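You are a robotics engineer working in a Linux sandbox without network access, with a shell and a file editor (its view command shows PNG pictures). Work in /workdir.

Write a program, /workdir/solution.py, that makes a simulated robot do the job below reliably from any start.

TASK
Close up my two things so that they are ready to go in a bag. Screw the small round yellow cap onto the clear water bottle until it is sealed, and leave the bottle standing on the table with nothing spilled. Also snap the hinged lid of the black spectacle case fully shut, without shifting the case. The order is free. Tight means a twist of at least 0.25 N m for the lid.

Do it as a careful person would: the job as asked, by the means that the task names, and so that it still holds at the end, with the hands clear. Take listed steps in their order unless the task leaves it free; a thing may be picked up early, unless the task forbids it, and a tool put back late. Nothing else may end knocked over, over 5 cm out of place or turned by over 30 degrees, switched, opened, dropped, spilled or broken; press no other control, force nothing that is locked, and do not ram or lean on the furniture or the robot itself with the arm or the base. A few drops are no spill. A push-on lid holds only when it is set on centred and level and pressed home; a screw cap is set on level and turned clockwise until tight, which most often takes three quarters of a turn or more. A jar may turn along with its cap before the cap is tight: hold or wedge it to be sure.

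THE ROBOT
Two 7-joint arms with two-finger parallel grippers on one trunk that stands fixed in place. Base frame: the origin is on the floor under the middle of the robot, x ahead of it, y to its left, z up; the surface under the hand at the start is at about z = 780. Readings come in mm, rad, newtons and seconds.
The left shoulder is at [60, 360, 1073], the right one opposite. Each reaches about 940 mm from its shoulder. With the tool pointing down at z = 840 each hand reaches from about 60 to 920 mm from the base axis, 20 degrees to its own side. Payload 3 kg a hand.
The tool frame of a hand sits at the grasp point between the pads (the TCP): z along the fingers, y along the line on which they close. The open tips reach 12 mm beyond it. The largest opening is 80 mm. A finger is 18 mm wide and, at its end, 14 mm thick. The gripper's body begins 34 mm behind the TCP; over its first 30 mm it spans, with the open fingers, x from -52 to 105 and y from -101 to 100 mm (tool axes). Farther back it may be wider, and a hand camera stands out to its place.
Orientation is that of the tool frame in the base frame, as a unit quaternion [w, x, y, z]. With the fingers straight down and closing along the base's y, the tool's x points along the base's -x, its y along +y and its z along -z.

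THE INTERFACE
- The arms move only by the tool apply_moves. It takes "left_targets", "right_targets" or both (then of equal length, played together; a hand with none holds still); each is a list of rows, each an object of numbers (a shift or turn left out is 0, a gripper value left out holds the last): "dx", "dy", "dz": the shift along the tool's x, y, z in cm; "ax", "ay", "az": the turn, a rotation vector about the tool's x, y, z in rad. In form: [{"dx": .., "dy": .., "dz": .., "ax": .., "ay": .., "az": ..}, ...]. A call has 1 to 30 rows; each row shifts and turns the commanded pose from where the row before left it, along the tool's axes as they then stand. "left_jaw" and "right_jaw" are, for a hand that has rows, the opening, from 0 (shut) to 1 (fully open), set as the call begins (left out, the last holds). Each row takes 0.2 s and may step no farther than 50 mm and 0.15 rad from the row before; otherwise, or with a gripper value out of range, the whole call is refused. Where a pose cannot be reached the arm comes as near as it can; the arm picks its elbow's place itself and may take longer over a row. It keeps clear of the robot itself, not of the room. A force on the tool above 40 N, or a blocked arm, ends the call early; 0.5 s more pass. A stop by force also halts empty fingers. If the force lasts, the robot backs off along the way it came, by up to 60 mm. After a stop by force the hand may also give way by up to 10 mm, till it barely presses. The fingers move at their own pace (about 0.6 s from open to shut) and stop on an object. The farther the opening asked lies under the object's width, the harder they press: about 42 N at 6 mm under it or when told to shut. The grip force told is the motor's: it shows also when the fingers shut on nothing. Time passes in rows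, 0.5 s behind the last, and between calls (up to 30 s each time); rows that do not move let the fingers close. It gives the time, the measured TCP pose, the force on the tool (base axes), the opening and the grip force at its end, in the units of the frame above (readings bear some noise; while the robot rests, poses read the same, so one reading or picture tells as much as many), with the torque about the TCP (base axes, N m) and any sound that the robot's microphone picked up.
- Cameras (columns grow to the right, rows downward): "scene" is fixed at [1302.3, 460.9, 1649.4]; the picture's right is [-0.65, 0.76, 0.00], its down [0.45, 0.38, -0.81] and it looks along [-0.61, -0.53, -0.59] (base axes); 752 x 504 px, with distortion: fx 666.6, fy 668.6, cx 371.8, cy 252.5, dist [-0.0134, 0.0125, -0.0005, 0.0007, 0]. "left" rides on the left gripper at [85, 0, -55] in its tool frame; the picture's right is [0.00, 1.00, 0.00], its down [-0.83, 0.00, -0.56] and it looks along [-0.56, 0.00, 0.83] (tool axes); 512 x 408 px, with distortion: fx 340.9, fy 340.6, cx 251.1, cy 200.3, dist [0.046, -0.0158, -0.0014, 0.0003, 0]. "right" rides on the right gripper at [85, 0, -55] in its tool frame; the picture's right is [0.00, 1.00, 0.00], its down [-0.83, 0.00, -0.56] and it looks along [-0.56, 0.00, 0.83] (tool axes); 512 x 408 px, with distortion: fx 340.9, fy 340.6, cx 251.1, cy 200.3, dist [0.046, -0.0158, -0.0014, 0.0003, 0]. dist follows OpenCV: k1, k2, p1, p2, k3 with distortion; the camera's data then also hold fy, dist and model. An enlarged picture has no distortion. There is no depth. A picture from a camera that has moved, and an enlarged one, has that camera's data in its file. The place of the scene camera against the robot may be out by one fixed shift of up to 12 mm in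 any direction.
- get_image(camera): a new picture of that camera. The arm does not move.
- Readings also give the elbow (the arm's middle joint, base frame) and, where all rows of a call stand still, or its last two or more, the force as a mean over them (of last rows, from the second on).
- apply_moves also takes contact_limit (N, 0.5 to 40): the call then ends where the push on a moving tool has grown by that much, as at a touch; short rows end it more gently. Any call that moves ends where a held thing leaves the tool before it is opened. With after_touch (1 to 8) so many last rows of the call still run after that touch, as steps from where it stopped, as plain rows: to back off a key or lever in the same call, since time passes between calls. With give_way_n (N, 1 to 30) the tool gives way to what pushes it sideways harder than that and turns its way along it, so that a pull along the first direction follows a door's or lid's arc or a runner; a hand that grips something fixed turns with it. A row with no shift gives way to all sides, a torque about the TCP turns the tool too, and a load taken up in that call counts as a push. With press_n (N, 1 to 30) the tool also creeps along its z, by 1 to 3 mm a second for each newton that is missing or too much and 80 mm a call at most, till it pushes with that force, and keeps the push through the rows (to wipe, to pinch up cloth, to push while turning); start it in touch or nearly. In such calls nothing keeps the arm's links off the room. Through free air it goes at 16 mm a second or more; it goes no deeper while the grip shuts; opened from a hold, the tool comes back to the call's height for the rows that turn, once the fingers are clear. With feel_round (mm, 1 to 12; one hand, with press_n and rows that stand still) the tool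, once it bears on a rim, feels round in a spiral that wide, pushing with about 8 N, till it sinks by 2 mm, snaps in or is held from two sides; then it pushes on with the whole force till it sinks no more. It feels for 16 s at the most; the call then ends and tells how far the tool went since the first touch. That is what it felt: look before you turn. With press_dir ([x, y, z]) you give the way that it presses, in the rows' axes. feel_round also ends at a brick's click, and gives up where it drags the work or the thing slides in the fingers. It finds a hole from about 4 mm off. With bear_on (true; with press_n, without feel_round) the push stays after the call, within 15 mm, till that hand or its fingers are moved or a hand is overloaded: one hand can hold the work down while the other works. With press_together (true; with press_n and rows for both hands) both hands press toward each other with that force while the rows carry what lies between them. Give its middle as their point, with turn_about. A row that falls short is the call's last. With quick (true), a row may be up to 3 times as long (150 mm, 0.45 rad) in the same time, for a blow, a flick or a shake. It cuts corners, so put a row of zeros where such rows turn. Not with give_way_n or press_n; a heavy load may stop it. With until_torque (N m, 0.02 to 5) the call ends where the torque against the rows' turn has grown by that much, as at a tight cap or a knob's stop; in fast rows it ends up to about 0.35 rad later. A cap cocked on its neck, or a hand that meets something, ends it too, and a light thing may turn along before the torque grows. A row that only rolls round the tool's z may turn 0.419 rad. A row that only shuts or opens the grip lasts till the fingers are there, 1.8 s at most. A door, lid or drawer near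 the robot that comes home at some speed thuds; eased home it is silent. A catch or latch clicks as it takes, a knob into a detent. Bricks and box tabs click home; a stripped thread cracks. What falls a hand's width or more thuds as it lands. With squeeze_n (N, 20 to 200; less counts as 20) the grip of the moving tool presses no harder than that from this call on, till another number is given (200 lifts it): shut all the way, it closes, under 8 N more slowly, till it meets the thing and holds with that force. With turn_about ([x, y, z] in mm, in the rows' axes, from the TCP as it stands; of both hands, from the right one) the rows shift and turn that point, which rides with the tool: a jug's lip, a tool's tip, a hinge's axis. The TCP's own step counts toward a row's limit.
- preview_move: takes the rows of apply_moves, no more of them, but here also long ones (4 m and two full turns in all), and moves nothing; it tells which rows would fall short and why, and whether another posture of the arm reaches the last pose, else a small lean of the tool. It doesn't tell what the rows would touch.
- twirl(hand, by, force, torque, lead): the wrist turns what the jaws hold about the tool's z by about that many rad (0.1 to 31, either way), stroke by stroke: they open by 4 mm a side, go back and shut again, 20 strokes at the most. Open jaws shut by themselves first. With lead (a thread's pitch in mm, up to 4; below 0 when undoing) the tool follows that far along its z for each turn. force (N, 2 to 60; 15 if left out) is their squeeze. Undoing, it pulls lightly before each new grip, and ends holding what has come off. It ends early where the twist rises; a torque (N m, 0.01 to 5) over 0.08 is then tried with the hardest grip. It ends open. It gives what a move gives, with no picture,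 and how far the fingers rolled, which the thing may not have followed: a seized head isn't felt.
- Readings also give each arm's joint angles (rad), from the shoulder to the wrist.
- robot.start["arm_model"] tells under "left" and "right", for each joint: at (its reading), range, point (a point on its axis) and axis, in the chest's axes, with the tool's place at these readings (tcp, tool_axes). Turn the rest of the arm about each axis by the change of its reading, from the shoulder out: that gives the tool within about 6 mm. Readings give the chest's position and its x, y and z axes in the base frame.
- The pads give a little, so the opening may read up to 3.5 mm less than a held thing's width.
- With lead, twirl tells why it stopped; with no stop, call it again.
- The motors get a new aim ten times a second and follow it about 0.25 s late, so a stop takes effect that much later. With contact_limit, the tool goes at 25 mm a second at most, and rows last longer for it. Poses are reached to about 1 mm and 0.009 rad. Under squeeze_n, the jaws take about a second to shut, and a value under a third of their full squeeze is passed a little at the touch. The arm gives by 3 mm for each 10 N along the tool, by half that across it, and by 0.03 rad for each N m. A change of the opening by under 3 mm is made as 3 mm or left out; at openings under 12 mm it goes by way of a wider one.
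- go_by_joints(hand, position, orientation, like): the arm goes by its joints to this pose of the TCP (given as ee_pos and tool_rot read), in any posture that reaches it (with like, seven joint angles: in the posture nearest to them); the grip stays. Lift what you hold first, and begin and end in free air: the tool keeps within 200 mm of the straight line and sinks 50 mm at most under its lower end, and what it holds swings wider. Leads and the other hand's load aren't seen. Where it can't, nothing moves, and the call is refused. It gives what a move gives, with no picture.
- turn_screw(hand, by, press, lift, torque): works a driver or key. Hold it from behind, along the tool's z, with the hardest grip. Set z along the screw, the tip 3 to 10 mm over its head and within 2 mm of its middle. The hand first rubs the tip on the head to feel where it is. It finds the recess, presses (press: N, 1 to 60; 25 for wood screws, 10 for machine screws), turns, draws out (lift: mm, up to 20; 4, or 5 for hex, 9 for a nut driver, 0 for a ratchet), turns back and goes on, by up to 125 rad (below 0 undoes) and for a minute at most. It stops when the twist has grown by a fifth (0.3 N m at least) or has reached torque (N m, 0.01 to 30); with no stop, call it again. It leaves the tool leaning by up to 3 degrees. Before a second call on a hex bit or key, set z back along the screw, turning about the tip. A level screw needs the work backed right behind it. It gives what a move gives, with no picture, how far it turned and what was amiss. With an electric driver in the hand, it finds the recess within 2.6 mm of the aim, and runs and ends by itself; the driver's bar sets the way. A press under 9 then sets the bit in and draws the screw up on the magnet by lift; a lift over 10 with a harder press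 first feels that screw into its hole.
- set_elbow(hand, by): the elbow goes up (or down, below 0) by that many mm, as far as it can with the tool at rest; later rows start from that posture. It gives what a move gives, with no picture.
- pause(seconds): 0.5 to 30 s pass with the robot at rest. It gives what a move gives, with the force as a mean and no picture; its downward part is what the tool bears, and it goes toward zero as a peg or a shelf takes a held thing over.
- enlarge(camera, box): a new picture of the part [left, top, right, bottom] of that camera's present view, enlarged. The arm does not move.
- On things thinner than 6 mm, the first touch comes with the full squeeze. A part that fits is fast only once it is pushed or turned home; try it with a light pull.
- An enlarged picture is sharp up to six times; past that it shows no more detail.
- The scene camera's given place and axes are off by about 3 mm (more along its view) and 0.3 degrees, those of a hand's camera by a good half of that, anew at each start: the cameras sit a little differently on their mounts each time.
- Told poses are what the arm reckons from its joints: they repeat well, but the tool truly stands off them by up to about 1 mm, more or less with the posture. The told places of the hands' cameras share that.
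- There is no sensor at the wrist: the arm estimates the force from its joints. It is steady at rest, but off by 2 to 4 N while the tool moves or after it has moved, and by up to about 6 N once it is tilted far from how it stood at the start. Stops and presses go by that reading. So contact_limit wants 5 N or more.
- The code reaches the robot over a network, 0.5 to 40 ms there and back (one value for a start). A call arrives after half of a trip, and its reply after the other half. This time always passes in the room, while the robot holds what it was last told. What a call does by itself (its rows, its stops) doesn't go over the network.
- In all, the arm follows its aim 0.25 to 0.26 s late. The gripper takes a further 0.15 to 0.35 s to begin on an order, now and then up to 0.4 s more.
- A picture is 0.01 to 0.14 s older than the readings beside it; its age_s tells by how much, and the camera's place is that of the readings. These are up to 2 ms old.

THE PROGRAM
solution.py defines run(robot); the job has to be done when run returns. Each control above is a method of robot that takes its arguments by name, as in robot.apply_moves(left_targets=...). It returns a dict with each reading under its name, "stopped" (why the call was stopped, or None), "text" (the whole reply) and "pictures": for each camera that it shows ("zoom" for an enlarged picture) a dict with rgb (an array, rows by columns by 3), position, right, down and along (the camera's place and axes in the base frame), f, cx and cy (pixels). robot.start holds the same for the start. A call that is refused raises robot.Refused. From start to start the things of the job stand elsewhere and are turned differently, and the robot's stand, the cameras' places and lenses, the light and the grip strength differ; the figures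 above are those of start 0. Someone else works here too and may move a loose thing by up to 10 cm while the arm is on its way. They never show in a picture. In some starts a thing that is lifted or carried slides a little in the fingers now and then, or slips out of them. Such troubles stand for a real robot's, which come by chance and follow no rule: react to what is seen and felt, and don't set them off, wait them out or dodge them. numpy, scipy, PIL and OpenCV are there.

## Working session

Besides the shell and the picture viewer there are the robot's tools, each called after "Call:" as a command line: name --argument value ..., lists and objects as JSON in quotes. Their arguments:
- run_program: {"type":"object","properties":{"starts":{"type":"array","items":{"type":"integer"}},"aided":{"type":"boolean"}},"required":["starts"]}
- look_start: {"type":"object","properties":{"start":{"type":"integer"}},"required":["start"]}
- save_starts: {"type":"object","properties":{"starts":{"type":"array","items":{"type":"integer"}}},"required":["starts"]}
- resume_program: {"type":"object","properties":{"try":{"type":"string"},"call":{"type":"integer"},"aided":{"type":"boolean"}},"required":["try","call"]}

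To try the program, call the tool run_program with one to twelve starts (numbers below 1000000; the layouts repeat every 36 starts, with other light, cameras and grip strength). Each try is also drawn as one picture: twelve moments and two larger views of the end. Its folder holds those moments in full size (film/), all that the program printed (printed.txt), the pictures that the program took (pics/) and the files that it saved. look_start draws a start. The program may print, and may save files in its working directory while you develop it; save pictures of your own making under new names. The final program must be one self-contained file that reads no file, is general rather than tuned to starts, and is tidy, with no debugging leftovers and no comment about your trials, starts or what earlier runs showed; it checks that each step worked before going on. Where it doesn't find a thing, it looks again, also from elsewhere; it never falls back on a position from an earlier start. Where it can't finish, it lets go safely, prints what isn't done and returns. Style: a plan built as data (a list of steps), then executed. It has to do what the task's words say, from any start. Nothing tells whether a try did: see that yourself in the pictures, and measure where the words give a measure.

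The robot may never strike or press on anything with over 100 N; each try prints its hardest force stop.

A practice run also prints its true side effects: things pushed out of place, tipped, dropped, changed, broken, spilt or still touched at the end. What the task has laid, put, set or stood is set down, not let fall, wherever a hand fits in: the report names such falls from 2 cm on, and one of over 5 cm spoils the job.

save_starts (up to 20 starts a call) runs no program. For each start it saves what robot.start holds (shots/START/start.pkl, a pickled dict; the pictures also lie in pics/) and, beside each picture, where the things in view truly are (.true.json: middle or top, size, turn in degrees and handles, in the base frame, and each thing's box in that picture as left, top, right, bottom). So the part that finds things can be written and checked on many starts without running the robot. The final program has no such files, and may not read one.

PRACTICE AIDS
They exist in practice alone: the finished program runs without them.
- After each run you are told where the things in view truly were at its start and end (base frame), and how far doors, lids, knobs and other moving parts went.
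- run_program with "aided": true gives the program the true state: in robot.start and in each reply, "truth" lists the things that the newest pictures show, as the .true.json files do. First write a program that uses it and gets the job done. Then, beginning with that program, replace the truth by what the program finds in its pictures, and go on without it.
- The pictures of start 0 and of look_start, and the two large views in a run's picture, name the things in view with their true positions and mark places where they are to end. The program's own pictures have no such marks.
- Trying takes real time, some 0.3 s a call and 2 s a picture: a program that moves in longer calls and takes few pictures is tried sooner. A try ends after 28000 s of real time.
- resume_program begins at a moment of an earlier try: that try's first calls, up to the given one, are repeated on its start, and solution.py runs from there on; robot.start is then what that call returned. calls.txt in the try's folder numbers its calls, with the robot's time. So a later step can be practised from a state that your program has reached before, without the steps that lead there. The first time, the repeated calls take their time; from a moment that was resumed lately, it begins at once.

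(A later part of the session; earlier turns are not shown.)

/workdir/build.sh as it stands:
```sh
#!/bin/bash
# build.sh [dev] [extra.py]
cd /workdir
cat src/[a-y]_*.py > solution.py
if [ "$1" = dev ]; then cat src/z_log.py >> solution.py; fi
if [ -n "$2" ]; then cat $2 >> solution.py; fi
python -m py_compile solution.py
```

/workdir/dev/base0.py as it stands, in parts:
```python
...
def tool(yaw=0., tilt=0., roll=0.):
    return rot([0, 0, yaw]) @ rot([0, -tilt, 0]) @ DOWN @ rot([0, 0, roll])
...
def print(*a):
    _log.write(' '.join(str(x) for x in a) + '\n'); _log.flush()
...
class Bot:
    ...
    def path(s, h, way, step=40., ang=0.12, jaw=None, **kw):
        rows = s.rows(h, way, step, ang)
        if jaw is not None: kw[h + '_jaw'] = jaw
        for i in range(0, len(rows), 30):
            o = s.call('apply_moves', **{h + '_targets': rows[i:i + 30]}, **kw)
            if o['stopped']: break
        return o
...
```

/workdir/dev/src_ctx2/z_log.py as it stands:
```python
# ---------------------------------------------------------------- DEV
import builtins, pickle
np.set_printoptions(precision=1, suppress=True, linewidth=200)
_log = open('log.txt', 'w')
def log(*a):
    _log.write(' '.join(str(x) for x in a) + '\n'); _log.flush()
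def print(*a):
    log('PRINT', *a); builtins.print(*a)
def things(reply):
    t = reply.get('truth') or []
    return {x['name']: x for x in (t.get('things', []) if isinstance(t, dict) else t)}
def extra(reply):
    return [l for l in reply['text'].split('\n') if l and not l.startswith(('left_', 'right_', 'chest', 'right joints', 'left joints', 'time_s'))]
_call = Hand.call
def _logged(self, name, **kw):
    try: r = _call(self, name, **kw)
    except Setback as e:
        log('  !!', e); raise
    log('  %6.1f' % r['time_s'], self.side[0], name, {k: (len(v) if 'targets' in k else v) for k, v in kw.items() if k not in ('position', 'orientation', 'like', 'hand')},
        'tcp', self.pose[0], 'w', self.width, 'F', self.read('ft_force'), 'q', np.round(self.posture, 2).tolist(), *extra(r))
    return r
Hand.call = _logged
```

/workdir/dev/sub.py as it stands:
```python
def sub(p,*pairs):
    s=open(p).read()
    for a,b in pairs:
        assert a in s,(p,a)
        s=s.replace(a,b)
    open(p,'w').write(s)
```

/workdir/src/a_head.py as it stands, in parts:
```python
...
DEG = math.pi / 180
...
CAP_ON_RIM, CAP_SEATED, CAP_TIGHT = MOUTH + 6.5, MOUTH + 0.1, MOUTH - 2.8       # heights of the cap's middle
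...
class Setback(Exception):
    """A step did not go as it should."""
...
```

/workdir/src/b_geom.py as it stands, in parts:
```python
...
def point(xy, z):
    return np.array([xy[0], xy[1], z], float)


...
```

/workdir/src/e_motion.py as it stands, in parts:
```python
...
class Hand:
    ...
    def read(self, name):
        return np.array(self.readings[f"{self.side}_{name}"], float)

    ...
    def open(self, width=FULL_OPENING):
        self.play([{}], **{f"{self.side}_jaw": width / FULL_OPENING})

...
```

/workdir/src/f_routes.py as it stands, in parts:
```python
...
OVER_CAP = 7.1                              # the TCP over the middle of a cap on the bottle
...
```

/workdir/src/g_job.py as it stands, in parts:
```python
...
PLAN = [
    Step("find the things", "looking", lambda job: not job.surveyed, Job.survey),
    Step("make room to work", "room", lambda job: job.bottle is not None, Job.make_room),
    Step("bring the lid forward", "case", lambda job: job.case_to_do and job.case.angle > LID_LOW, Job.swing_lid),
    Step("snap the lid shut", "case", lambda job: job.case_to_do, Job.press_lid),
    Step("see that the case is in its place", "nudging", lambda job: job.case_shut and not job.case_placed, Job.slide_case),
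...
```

```bash
cd /workdir && cat > /tmp/x7.py <<'EOF'

_done = set()
def _perturb(step):
    def act(job):
        if step.words not in _done:
            _done.add(step.words)
            rng = np.random.default_rng(int(job.case.y * 10) % 1000 + len(_done))
            a = rng.uniform(0, 6.28); d = rng.uniform(45, 95) * np.array([math.cos(a), math.sin(a)])
            if step.words == "bring the lid forward":
                job.case = job.case._replace(x=job.case.x - abs(d[0]), y=job.case.y + d[1]); print('shift case', d)
            if step.words == "hold the bottle":
                job.bottle = job.bottle + d; print('shift bottle', d)
            if step.words == "bring the cap":
                job.cap = job.cap._replace(x=job.cap.x + d[0], y=job.cap.y + d[1]); print('shift cap', d)
            if step.words == "screw the cap tight" and UNDO:
                step.act(job); job.tightened = False; job.vain_turns = 2
                raise Setback("pretend")
        step.act(job)
    return step._replace(act=act)
UNDO = True
PLAN[:] = [_perturb(s) for s in PLAN]
EOF
./build.sh dev /tmp/x7.py
```

```text
(no output)
```

Call:
run_program --starts '[3071]' --aided true

```text
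start 3071: the program ran to its end; ended at 417 s after 369 calls; force stops 0; side effects: none; picture: runs/083_start3071/film.png
truly, at the start (base frame, mm): water bottle middle [708.0, 29.0, 886.0], turned 140.0 degrees; spectacle case lid middle [780.0, 200.0, 848.0], turned to 100.0 degrees (shut 0.0, open 100.0); spectacle case middle [705.0, 200.0, 790.0], turned -90.0 degrees
truly, at the end (base frame, mm): water bottle middle [703.0, 27.0, 886.0], turned 119.0 degrees; spectacle case lid middle [707.0, 199.0, 817.0], turned to -0.0 degrees (shut 0.0, open 100.0)
truly, parts that move: spectacle case lid turns from 0 (shut) to 100 (open) degrees: 100 at the start, -0 to 100 on the way, -0 at the end; poetry book cover turns from 0 (shut) to 180 (open) degrees: -0 at the start, -0 to -0 on the way, -0 at the end; left table drawer slides from 0 (shut) to 330 (open) mm: 0 at the start, 0 to 0 on the way, 0 at the end; middle table drawer slides from 0 (shut) to 330 (open) mm: 0 at the start, 0 to 0 on the way, 0 at the end; kitchen scale tare button slides from 0 (shut) to 2 (open) mm: -0 at the start, -0 to -0 on the way, -0 at the end
Could not find the things: 'NoneType' object has no attribute 'y'.
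shift case [48.4 50.5]
shift bottle [50.6 46.8]
Could not hold the bottle: the hands have no room at the bottle.
shift cap [-54.   12.6]
Could not bring the cap: the cap doesn't lie as it did.
Could not screw the cap tight: pretend.
Could not lift the cap off: the left hand has no way to the bottle.
Done: the case is snapped shut, and the cap is tight at 0.46 N m.
```

```bash
cd /workdir && grep -E "STEP|LOOK|PRINT|wound|!!" runs/083_start3071/log.txt | sed -E 's/ +/ /g; s/cpu .*//; s/missing \[\] //' | cut -c1-175
```

```text
PRINT Could not find the things: 'NoneType' object has no attribute 'y'.
STEP find the things
 LOOK ('bottle', 'case', 'cap') case [702.1 200.8 -0.3 99.8] bottle [706.8 30.5] cap [702.6 -50.1 786.5 0. 0. ] 
STEP make room to work
PRINT shift case [48.4 50.5]
STEP bring the lid forward
 LOOK ('case', 'bottle') case [705.6 201.1 -0. 100.3] bottle [704.7 28.3] cap [702.6 -50.1 786.5 0. 0. ] 
 LOOK ('case', 'bottle') case [705.1 199.6 -0.1 100.7] bottle [704.6 28.4] cap [702.6 -50.1 786.5 0. 0. ] 
 LOOK ('case',) case [702.5 198.5 0.2 102.9] bottle [704.6 28.4] cap [702.6 -50.1 786.5 0. 0. ] 
 LOOK ('case',) case [702.6 200.6 -0.2 53.6] bottle [704.6 28.4] cap [702.6 -50.1 786.5 0. 0. ] 
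STEP snap the lid shut
 LOOK ('case', 'bottle') case [706.5 197.4 0.5 52. ] bottle [704.8 28.5] cap [702.6 -50.1 786.5 0. 0. ] 
 LOOK ('case',) case [706.7 198.2 0.8 51.8] bottle [704.8 28.5] cap [702.6 -50.1 786.5 0. 0. ] 
 LOOK ('case',) case [703.9 198.8 0.2 0. ] bottle [704.8 28.5] cap [702.6 -50.1 786.5 0. 0. ] 
STEP see that the case is in its place
 LOOK ('case', 'bottle') case [703.8 198.4 0.5 0. ] bottle [704.8 28.5] cap [702.6 -50.1 786.5 0. 0. ] 
STEP make room for the bottle
PRINT shift bottle [50.6 46.8]
STEP hold the bottle
PRINT Could not hold the bottle: the hands have no room at the bottle.
STEP find the things
 LOOK ('bottle', 'case', 'cap') case [704.4 198.4 -0.1 0. ] bottle [707. 30.2] cap [702.4 -50.1 786.5 0. 0. ] 
STEP make room to work
STEP make room for the bottle
STEP hold the bottle
 LOOK ('bottle', 'case', 'cap') case [701.9 198.6 1.8 0. ] bottle [704.8 28.4] cap [702.5 -50.2 786.5 0. 0. ] 
 LOOK ('bottle',) case [701.9 198.6 1.8 0. ] bottle [704.8 28.3] cap [702.5 -50.2 786.5 0. 0. ] 
PRINT shift cap [-54. 12.6]
STEP bring the cap
 LOOK ('cap', 'case') missing ['case', 'cap'] case [701.9 198.6 1.8 0. ] bottle [704.8 28.4] cap [648.5 -37.6 786.5 0. 0. ] 
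 LOOK ('cap',) case [701.9 198.6 1.8 0. ] bottle [704.8 28.4] cap [705.5 -49.9 786.5 0. 0. ] 
PRINT Could not bring the cap: the cap doesn't lie as it did.
STEP find the things
 LOOK ('bottle', 'case', 'cap') case [704. 198.8 0.1 0. ] bottle [706.8 28.8] cap [702.2 -50.2 786.5 0. 0. ] 
STEP make room to work
STEP make room for the bottle
STEP hold the bottle
 LOOK ('bottle', 'case', 'cap') case [701.4 198.5 1. 0. ] bottle [704.5 27. ] cap [702.2 -50.2 786.5 0. 0. ] 
 LOOK ('bottle',) case [701.4 198.5 1. 0. ] bottle [704.6 26.8] cap [702.2 -50.2 786.5 0. 0. ] 
STEP bring the cap
 LOOK ('cap', 'case') missing ['case', 'cap'] case [701.4 198.5 1. 0. ] bottle [704.5 27. ] cap [702.2 -50.2 786.5 0. 0. ] 
 LOOK ('cap',) case [701.4 198.5 1. 0. ] bottle [704.5 27. ] cap [705.1 -50.7 786.5 0. 0. ] 
STEP set the cap on the neck
 LOOK ('bottle',) case [701.4 198.5 1. 0. ] bottle [704.9 23.3] cap [704.9 23.3 993.2 69.9 0. ] 
STEP screw the cap tight
 LOOK ('bottle',) case [701.4 198.5 1. 0. ] bottle [706. 24.7] cap [706. 24.7 993.3 136.9 0. ] 
 wound True
 LOOK ('bottle',) case [701.4 198.5 1. 0. ] bottle [706.5 24.3] cap [706.5 24.3 989.8 -95.1 0. ] 
PRINT Could not screw the cap tight: pretend.
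STEP find the things
 LOOK ('bottle', 'case', 'cap') case [704.7 199. -0. 0. ] bottle [704.5 27. ] cap [704.5 27. 990. 138.3 0. ] 
STEP make room to work
STEP make room for the bottle
STEP hold the bottle
 LOOK ('bottle', 'case', 'cap') case [704.9 201.7 0.3 0.1] bottle [704.6 27.1] cap [704.6 27.1 990. 139.5 0. ] 
 LOOK ('bottle',) case [704.9 201.7 0.3 0.1] bottle [704.6 27.1] cap [704.6 27.1 990. 136.7 0. ] 
STEP undo the cap
 LOOK ('bottle',) case [704.9 201.7 0.3 0.1] bottle [706. 24.8] cap [706. 24.8 990.2 133. 0. ] 
STEP lift the cap off
 LOOK ('bottle',) case [704.9 201.7 0.3 0.1] bottle [705.2 25.5] cap [705.2 25.5 992.8 -78. 0. ] 
 LOOK ('bottle',) case [704.9 201.7 0.3 0.1] bottle [704. 25.6] cap [704. 25.6 992.8 85.2 0. ] 
 LOOK ('bottle',) case [704.9 201.7 0.3 0.1] bottle [703.4 25.4] cap [703.4 25.4 992.8 102.3 0. ] 
PRINT Could not lift the cap off: the left hand has no way to the bottle.
STEP find the things
 LOOK ('bottle', 'case', 'cap') case [704.3 199. -0.1 0. ] bottle [703.2 27.4] cap [703.2 27.4 992.9 4.8 0. ] 
STEP make room to work
STEP make room for the bottle
STEP hold the bottle
 LOOK ('bottle', 'case', 'cap') case [705.1 200.9 0.4 0.2] bottle [703.2 27.4] cap [703.2 27.4 992.9 5.1 0. ] 
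 LOOK ('bottle',) case [705.1 200.9 0.4 0.2] bottle [703.3 27.4] cap [703.3 27.4 993. -0.6 0. ] 
STEP lift the cap off
 LOOK ('bottle',) case [705.1 200.9 0.4 0.2] bottle [704.2 25.6] cap [704.2 25.6 992.6 -62.3 0. ] 
 LOOK ('bottle',) case [705.1 200.9 0.4 0.2] bottle [704.5 25.3] cap [704.5 25.3 992.9 -71. 0. ] 
 LOOK ('bottle',) case [705.1 200.9 0.4 0.2] bottle [704.4 25.2] cap [704.4 25.2 992.8 -89.2 0. ] 
 LOOK ('cap', 'bottle') missing ['bottle'] case [705.1 200.9 0.4 0.2] bottle [704.4 25.2] cap [689.5 376.3 786.5 0. 0. ] 
STEP bring the cap
 LOOK ('cap', 'case') case [707.1 199.9 1.5 1. ] bottle [704.4 25.2] cap [690.7 375.6 786.5 0. 0. ] 
 LOOK ('cap',) case [707.1 199.9 1.5 1. ] bottle [704.4 25.2] cap [690.2 374.5 786.5 0. 0. ] 
STEP set the cap on the neck
 LOOK ('bottle',) case [707.1 199.9 1.5 1. ] bottle [703.5 25.8] cap [703.5 25.8 992.6 -85.1 0. ] 
STEP screw the cap tight
 LOOK ('bottle',) case [707.1 199.9 1.5 1. ] bottle [704.5 26.7] cap [704.5 26.7 993.4 -48.8 0. ] 
 wound True
 LOOK ('bottle',) case [707.1 199.9 1.5 1. ] bottle [703.9 26.2] cap [703.9 26.2 990.4 91.4 0. ] 
STEP let go of the bottle
STEP check the result
 LOOK ('bottle', 'case', 'cap') case [704.2 199.3 0.3 0. ] bottle [702.1 28.5] cap [702.1 28.5 990.1 136.3 0. ] 
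PRINT Done: the case is snapped shut, and the cap is tight at 0.46 N m.
```

View /workdir/runs/083_start3071/film.png

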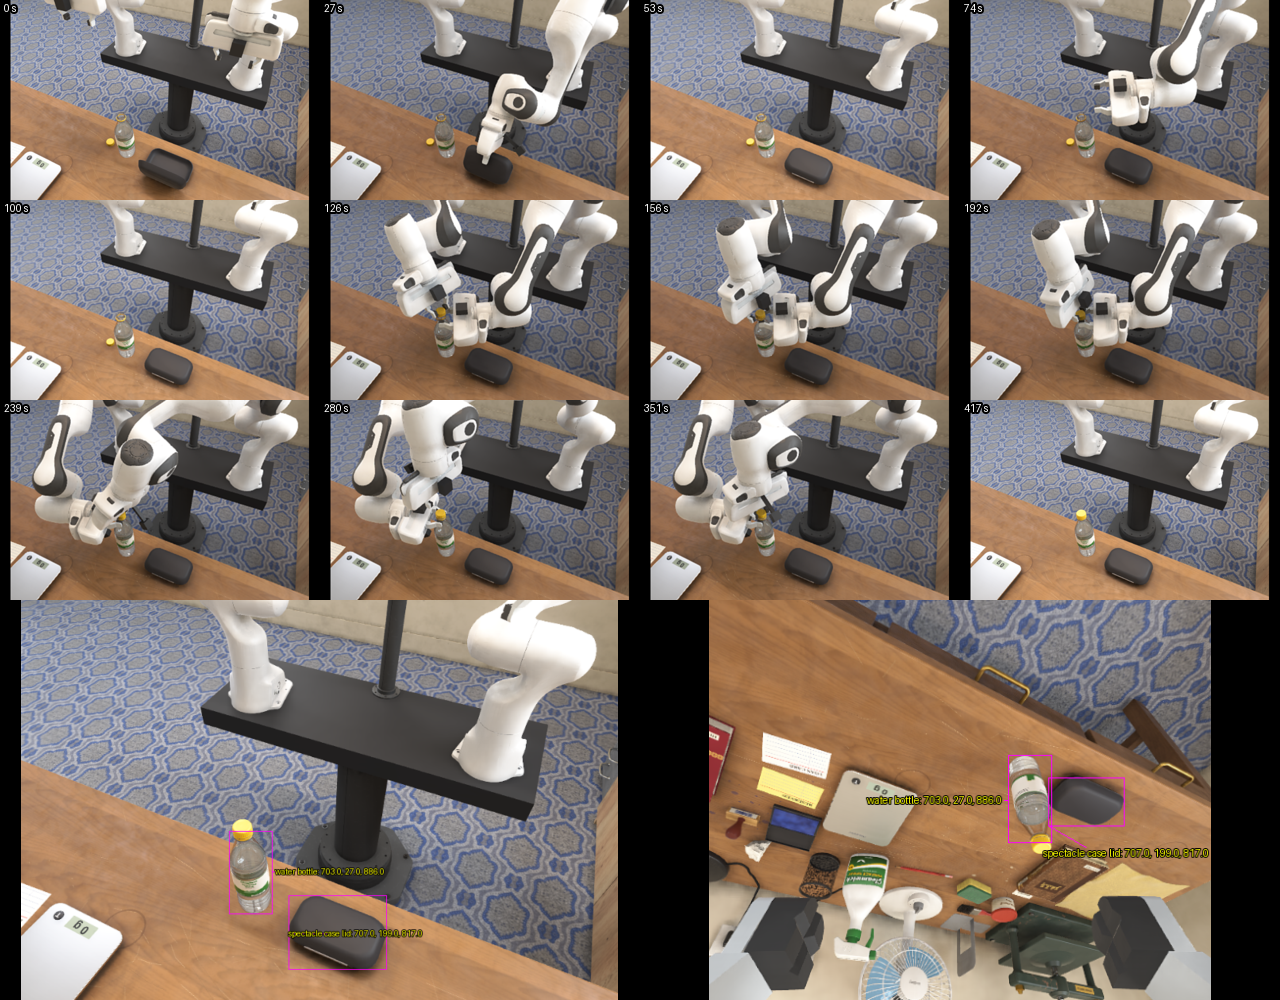

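```bash
cd /workdir && sed -n 1,134p src/f_routes.py
```

```text
# ---------------------------------------------------------------- routes: the ways to do each thing

BACK_OFF = 55.0                             # how far a hand comes and goes along its fingers
NECK_GRIP, CAPPED_GRIP = RING_TOP, RING_TOP + 6       # heights at which the bottle is carried
CARRY_LIFT, CARRY_STRETCH, CARRY_REACH = 8.0, 32.0, 912.0
HOLD_HEIGHT, HOLD_WIDEST = TABLE + 188, 34.0          # the foot of the neck; where the bottle is wider, its wall is thin
HOLD_SHORT = 4.0                            # from the TCP to the bottle's axis, in that hold
TIP_GAP = 2.2                               # the fingertips stay so far over the table, or over the cap's underside
OVER_CAP = 7.1                              # the TCP over the middle of a cap on the bottle
CAP_OPENING = 52.0
STROKE, STROKE_STEPS = 1.0, 7               # how far the cap is turned in one grip, and in how many steps
# tilts of the tool between which a cap can be turned over on the desk; below zero the camera is the lower side
TUMBLES = [(-25, 55), (50, -30), (0, 45), (10, 55), (-25, 25), (45, 0), (20, -28), (35, 35)]
LID_LOW = 66 * DEG                          # from here on the lid can be pressed down from above


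def way_in(pose):
    return [raised(backed(pose, BACK_OFF)), backed(pose, BACK_OFF), pose]


def way_out(pose):
    return way_in(pose)[1::-1]


def tip_depth(R):
    """How far the fingertips reach below the TCP."""
    return FINGERTIP * -R[2, 2] + FINGER_HALF_WIDTH * abs(R[2, 0])


def leaning_tools(arm, place, tilts, turns):
    """(cost, rotation) of tools that close level: upright all round, or leaning away from the shoulder."""
    out = bearing(arm.shoulder, place)
    tools = [(abs(turn) / 200, tool(out + turn * DEG)) for turn in range(-180, 180, 30)]
    for tilt in tilts:
        tools += [(0.3 + tilt / 15 + abs(turn) / 60 + roll / 4, tool(out + turn * DEG, tilt * DEG, roll))
                  for turn in turns for roll in (0.0, math.pi)]
    return tools


def carry_routes(arm, path, height):
    """Onto the bottle's neck, along the path just off the table without turning it, down, and away."""
    routes = []
    for cost, R in leaning_tools(arm, path[0], (10, 20, 30, 38, 46, 54), (-30, -15, 0, 15, 30)):
        put = (point(path[-1], height), R)
        carry = [(point(xy, height + CARRY_LIFT), R) for xy in path]
        routes.append(Route(cost, [*way_in((point(path[0], height), R)), *carry, put, *way_out(put)]))
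    return routes


def just_over(floor, place, R):
    """The pose, raised if need be until the fingertips are just off that level."""
    return point(place, max(place[2], floor + TIP_GAP + tip_depth(R))), R


def cap_grip(cap, R):
    return just_over(cap.z - cap_depth(cap.axes[:, 2]), cap.centre - 0.5 * FINGERTIP * R[:, 2], R)


def fingers_fit(grip, shapes):
    """Whether the open fingers find room there."""
    places = [(0, side * (CAP_OPENING / 2 + y), z) for side in (1, -1) for y, z in ((7, 5), (17, -25))]
    return distance_to(shapes, grip[0] + places @ grip[1].T).min() > 14


def cap_routes(arm, cap, bottle, shapes, holding):
    """Onto the cap, up, and over to above the bottle's mouth: kept level, and swivelled to clear the hand that holds."""
    routes, swing = [], bearing(arm.shoulder, bottle) - bearing(arm.shoulder, cap)
    for cost, R in leaning_tools(arm, cap, (6, 12, 20, 28, 36), (-45, -20, 0, 20, 45)):
        grip = cap_grip(cap, R)
        if not fingers_fit(grip, shapes):
            continue
        for swivel in (0, -20, 20, -40, 40, -60, 60):
            turn = rot((swing + swivel * DEG) * UP)
            seat = (point(bottle, CAP_SEATED) + turn @ (grip[0] - cap.centre), turn @ R)
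            if fingers_fit(seat, holding):
                over = (seat[0] + 30 * UP, seat[1])
                lifted = [backed(grip, BACK_OFF), raised(backed(grip, BACK_OFF), over[0][2])]
                routes.append(Route(cost + abs(swivel) / 100, [*way_in(grip), *lifted, over, seat]))
                break
    return routes


def tumble_routes(arm, cap, spots, shapes):
    """Onto the cap, low over the desk to one of the spots, round the line between the pads, and down.

    That takes it from upside down to its side, and from there to top up. From far out it may only be fetched.
    """
    flat, routes = cap.tilt > 135 * DEG, []
    yaws = np.arange(-180, 180, 30) * DEG if flat else [cap.yaw, cap.yaw + math.pi]
    for yaw, (before, after), (rank, spot) in itertools.product(yaws, TUMBLES, enumerate(spots)):
        grip = cap_grip(cap, tool(yaw, before * DEG, math.pi))
        for put_yaw in (yaw, *(bearing(arm.shoulder, spot) + turn * DEG for turn in (-60, 0, 60))):
            R = tool(put_yaw, after * DEG, math.pi)
            turn = R @ grip[1].T
            axis = turn @ cap.axes[:, 2]
            gain = (cap.tilt - math.atan2(math.hypot(axis[0], axis[1]), axis[2])) / DEG
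            fetched = before == after and not flat and apart(spot, cap) > 40
            if (fetched or gain > (79 if flat else 44)) and fingers_fit(grip, shapes):
                put = just_over(TABLE, point(spot, TABLE + cap_depth(axis) + 1.5) + turn @ (grip[0] - cap.centre), R)
                stages = [grip[1], tool(yaw, 0, math.pi), tool(put_yaw, 0, math.pi), R]
                lifted = [raised(grip, TABLE + 35), *((point(spot, TABLE + 35), stage) for stage in stages)]
                cost = rank / 4 + abs(math.remainder(put_yaw - yaw, 2 * math.pi)) / 3 - gain / 8
                routes.append(Route(cost, [*way_in(grip), *lifted, put, *way_out(put)]))
    return routes


def lift_off_routes(cap, spots, holding):
    """Upright onto a cap on the bottle, closing across its lean, and down to one of these spots on the desk."""
    routes = []
    for turn, skew in itertools.product((0, math.pi), (0, -0.4, 0.4, -0.8, 0.8)):
        grip = (point(cap, CAP_SEATED + OVER_CAP), tool(cap.yaw + turn + skew))
        for (rank, spot), swivel in itertools.product(enumerate(spots), (0, -1, 1)):
            put = just_over(TABLE, point(spot, TABLE), rot(swivel * UP) @ grip[1])
            if fingers_fit(grip, holding):
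                cost = 5 * abs(skew) + (rank + abs(swivel)) / 5
                routes.append(Route(cost, [*way_in(grip), backed(grip, BACK_OFF), *way_in(put)]))
    return routes


def hold_grip(bottle, R):
    return backed((point(bottle, HOLD_HEIGHT), R), HOLD_SHORT)


def hold_route(bottle, R):
    """Down beside the bottle and up to it; its last part, where the hand closes in, isn't listed."""
    grip = hold_grip(bottle, R)
    return Route(0.0, [*way_in(grip)[:2], backed(grip, 25)])


def hold_tools(arm):
    """Level, with the camera underneath, from the arm's own side or from behind."""
    return [tool(arm.inward * yaw * DEG, math.pi / 2) for yaw in range(0, 121, 15)]
```

```bash
cd /workdir && python - <<'EOF'
import sys; sys.path.insert(0,'dev')
from sub import sub
sub('src/f_routes.py',
('''    """Upright onto a cap on the bottle, closing across its lean, and down to one of these spots on the desk."""
    routes = []
    for turn, skew in itertools.product((0, math.pi), (0, -0.4, 0.4, -0.8, 0.8)):
        grip = (point(cap, CAP_SEATED + OVER_CAP), tool(cap.yaw + turn + skew))
''','''    """Upright onto a cap on the bottle, closing across any lean, and down to one of these spots on the desk."""
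    across = [(cap.yaw + turn + skew, skew) for turn in (0, math.pi) for skew in (0, -0.4, 0.4, -0.8, 0.8)]
    routes = []
    for yaw, skew in across if cap.tilt else [(yaw * DEG, 0) for yaw in range(-180, 180, 30)]:
        grip = (point(cap, CAP_SEATED + OVER_CAP), tool(yaw))
'''))
s=open('/tmp/x7.py').read()
s=s.replace("        if step.words not in _done:","        if step.words not in _done and job.case is not None:")
s=s.replace("job.bottle = job.bottle + d; print('shift bottle', d)","d = 0.7 * np.array([-abs(d[0]), d[1]]); job.bottle = job.bottle + d; print('shift bottle', d)")
open('/tmp/x7.py','w').write(s)
EOF
./build.sh dev /tmp/x7.py
```

```text
(no output)
```

Call:
run_program --starts '[3045,2040]' --aided true

```text
start 3045: the program ran to its end; ended at 387 s after 309 calls; force stops 0; side effects: none; picture: runs/084_start3045/film.png
truly, at the start (base frame, mm): water bottle middle [705.0, -121.0, 886.0], turned -77.0 degrees; spectacle case lid middle [815.0, 245.0, 848.0], turned to 100.0 degrees (shut 0.0, open 100.0); spectacle case middle [740.0, 245.0, 790.0], turned -90.0 degrees
truly, at the end (base frame, mm): water bottle middle [703.0, -119.0, 886.0], turned -79.0 degrees; spectacle case lid middle [746.0, 244.0, 817.0], turned to -0.0 degrees (shut 0.0, open 100.0); lid middle [703.0, -119.0, 990.0], turned 52.0 degrees
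truly, parts that move: spectacle case lid turns from 0 (shut) to 100 (open) degrees: 100 at the start, -0 to 100 on the way, -0 at the end; poetry book cover turns from 0 (shut) to 180 (open) degrees: -0 at the start, -0 to -0 on the way, -0 at the end; left table drawer slides from 0 (shut) to 330 (open) mm: 0 at the start, 0 to 0 on the way, 0 at the end; middle table drawer slides from 0 (shut) to 330 (open) mm: 0 at the start, 0 to 0 on the way, 0 at the end; kitchen scale tare button slides from 0 (shut) to 2 (open) mm: -0 at the start, -0 to -0 on the way, -0 at the end; spray bottle trigger turns from 0 (shut) to 20 (open) degrees: -0 at the start, -0 to -0 on the way, -0 at the end; right table drawer slides from 0 (shut) to 330 (open) mm: 0 at the start, 0 to 0 on the way, 0 at the end
shift case [-45.3 -40.3]
shift bottle [-0.9 59.1]
Could not hold the bottle: the bottle has been moved.
shift cap [-49.3  12.3]
Could not screw the cap tight: pretend.
Done: the case is snapped shut, and the cap is tight at 0.64 N m.

start 2040: the program ran to its end; ended at 396 s after 322 calls; force stops 0; side effects: none; picture: runs/084_start2040/film.png
truly, at the start (base frame, mm): water bottle middle [749.0, 25.0, 886.0], turned -171.0 degrees; spectacle case lid middle [765.0, 352.0, 848.0], turned to 100.0 degrees (shut 0.0, open 100.0)
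truly, at the end (base frame, mm): water bottle middle [748.0, 27.0, 886.0], turned -165.0 degrees; spectacle case lid middle [695.0, 353.0, 817.0], turned to -0.0 degrees (shut 0.0, open 100.0)
truly, parts that move: spectacle case lid turns from 0 (shut) to 100 (open) degrees: 100 at the start, -0 to 100 on the way, -0 at the end; poetry book cover turns from 0 (shut) to 180 (open) degrees: -0 at the start, -0 to -0 on the way, -0 at the end; left table drawer slides from 0 (shut) to 330 (open) mm: 0 at the start, 0 to 0 on the way, 0 at the end; kitchen scale tare button slides from 0 (shut) to 2 (open) mm: -0 at the start, -0 to -0 on the way, -0 at the end; middle table drawer slides from 0 (shut) to 330 (open) mm: 0 at the start, 0 to 0 on the way, 0 at the end; spray bottle trigger turns from 0 (shut) to 20 (open) degrees: -0 at the start, -0 to -0 on the way, -0 at the end
shift case [-60.7 -29.4]
shift bottle [-29.9 -27.7]
Could not hold the bottle: the bottle has been moved.
shift cap [-90.   8.]
Could not screw the cap tight: pretend.
Could not lift the cap off: the left hand has no way to the bottle.
Done: the case is snapped shut, and the cap is tight at 0.45 N m.
```

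```bash
cd /workdir && awk '/STEP lift the cap off/{c++} c==1' runs/084_start2040/log.txt | grep -v truth | head -22 | sed -E 's/ +/ /g; s/missing \[\] //; s/case \[[^]]*\]//' | cut -c1-190; grep -n "def alike" -A5 src/*.py; grep -n "^def plan" -A40 src/c_kin.py
```

```text
STEP lift the cap off
 266.3 l apply_moves {'left_targets': 1, 'left_jaw': 0.65} tcp [ 742.4 38.9 1065.5] w 51.8 g 0.1 F [0.5 0.1 0.2] q [0.31, 0.63, 0.14, 1.21, 0.06, 1.2, -0.93] Tz -0.24 -0.23
 cpu 0.7
PRINT Could not lift the cap off: the left hand has no way to the bottle.
 267.4 l apply_moves {'left_targets': 1, 'left_jaw': 0.65} tcp [ 742.4 38.9 1065.6] w 51.8 g 0.1 F [ 0.5 -0.1 0.1] q [0.31, 0.63, 0.14, 1.21, 0.06, 1.2, -0.93] Tz -0.25 -0.19
 268.6 l apply_moves {'left_targets': 1, 'left_jaw': 1.0} tcp [ 742.3 38.9 1065.7] w 79.7 g 0.0 F [ 0.4 -0.4 0.3] q [0.31, 0.63, 0.14, 1.21, 0.06, 1.2, -0.93] Tz -0.24 -0.19
 271.2 l go_by_joints {} tcp [ 449.8 275.7 1300.2] w 79.7 g 0.0 F [-0.2 0.2 0. ] q [0.21, -0.57, -0.02, 2.08, 0.04, 1.46, -0.31] Tz -0.11 -0.14
 273.1 r apply_moves {'right_targets': 1, 'right_jaw': 1.0} tcp [746.3 23. 968.9] w 80.0 g 0.1 F [-2.6 0.2 0.3] q [0.35, 0.69, 0.05, 1.69, 2.31, 0.97, -2.63] Tz -0.1 -0.2
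 274.6 r apply_moves {'right_targets': 5} tcp [ 719.1 -24.8 1068.2] w 80.0 g 0.0 F [-1.4 0.3 -0.8] q [0.3, 0.4, 0.04, 1.89, 2.23, 0.95, -2.52] Tz -0.12 0.07
 275.4 r apply_moves {'right_targets': 1, 'right_jaw': 1.0} tcp [ 719.1 -24.9 1068.3] w 80.0 g 0.0 F [-2. 0.9 -0.2] q [0.3, 0.4, 0.04, 1.89, 2.23, 0.96, -2.52] Tz -0.15 0.0
 279.0 r go_by_joints {} tcp [ 449.9 -275. 1299.8] w 80.0 g 0.0 F [-0.3 0.2 -2.7] q [0.22, -0.57, -0.03, 2.08, 0.04, 1.46, -0.3] Tz -0.17 0.03
STEP find the things
 LOOK ('bottle', 'case', 'cap')  bottle [747.4 27.6] cap [747.4 27.6 992.9 -27.2 0. ] cpu 0.2
 cpu 0.3
STEP make room to work
 cpu 0.7
STEP make room for the bottle
 cpu 0.7
STEP hold the bottle
 282.0 r apply_moves {'right_targets': 1, 'right_jaw': 1.0} tcp [ 449.8 -275.1 1300.1] w 80.0 g 0.0 F [ 0.1 0.2 -2.5] q [0.22, -0.57, -0.03, 2.08, 0.04, 1.46, -0.3] Tz -0.17 -0.01
 285.6 r go_by_joints {} tcp [ 718.1 -23.6 1068.2] w 80.0 g 0.0 F [-1.9 -0.2 -1.6] q [0.32, 0.4, 0.02, 1.89, 2.23, 0.96, -2.51] Tz -0.24 -0.01
 LOOK ('bottle', 'case', 'cap')  bottle [747.3 27.6] cap [747.3 27.6 992.7 13.6 0. ] cpu 0.2
src/b_geom.py:42:def alike(a, b):
src/b_geom.py-43-    return np.linalg.norm(a[0] - b[0]) < 20 and np.linalg.norm(rotvec(a[1].T @ b[1])) < 0.09
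src/b_geom.py-44-
src/b_geom.py-45-
src/b_geom.py-46-def between(a, b, step, turn):
src/b_geom.py-47-    """Poses after a up to b, at most step and turn apart."""
95:def plan(arm, routes, shapes, least, seeds=UPRIGHT_SEEDS, now=None):
96-    """The best route and the posture to begin it in, or None. With now, the way there counts too."""
97-    if not routes:
98-        return None
99-    ways = [r.poses[:1] + [m for a, b in zip(r.poses, r.poses[1:]) for m in between(a, b, 45, 0.4)] for r in routes]
100-    which = np.repeat(np.arange(len(routes)), len(seeds))
101-    q = first = np.tile(np.array(seeds, float), (len(routes), 1))
102-    spare = np.full(len(q), 1e3)
103-    for k in range(max(map(len, ways))):
104-        p, R = (np.array([way[min(k, len(way) - 1)][i] for way in ways])[which] for i in (0, 1))
105-        q, good = arm.solve(q, p, R, 12 if k else 40)
106-        first = first if k else q
107-        spare = np.minimum(spare, arm.spare(q, shapes))
108-        good &= spare > least
109-        if not good.any():
110-            return None
111-        which, q, first, spare = (a[good] for a in (which, q, first, spare))
112-    cost = np.array([r.cost for r in routes])[which] + np.maximum(0, 35 - spare) / 12 + 0.3 * np.abs(first[:, 2])
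113-    if now is not None:
114-        cost += 0.08 * np.abs(first - now).sum(axis=1)
115-    for i in np.argsort(cost)[:40]:
116-        if now is not None:
117-            on_the_way = arm.clearance(np.linspace(now, first[i], 16), shapes)
118-            if on_the_way.min() < min(35.0, on_the_way[0] - 3, on_the_way[-1] - 3):
119-                continue
120-        return Planned(cost[i], routes[which[i]], first[i], q[i])
121-    return None
122-
123-
```

```bash
cd /workdir && ./build.sh && cp solution.py dev/final_ctx10.py; tail -22 solution.py; md5sum solution.py
```

```text
    Step("put the bottle back", "return", lambda job: job.home is not None and job.bottle is not None, Job.put_back),
    Step("check the result", "checking", lambda job: True, Job.check),
]


def run(robot):
    """Works through the plan; after a setback, lets go, looks afresh and takes up what is still due."""
    job = Job(robot)
    while job.tries["looking"] > 0:
        try:
            for step in PLAN:
                if job.tries[step.part] > 0 and step.due(job):
                    step.act(job)
            break
        except Exception as trouble:
            print(f"Could not {step.words}: {trouble}.")
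            job.tries[step.part] -= 1
            job.withdraw()
    if job.undone():
        print(f"Not done: {'; '.join(job.undone())}.")
    else:
        print(f"Done: the case is snapped shut, and the cap is tight at {job.twist:.2f} N m.")
adcc585bf8a468beb361b4b7362f4c59  solution.py
```

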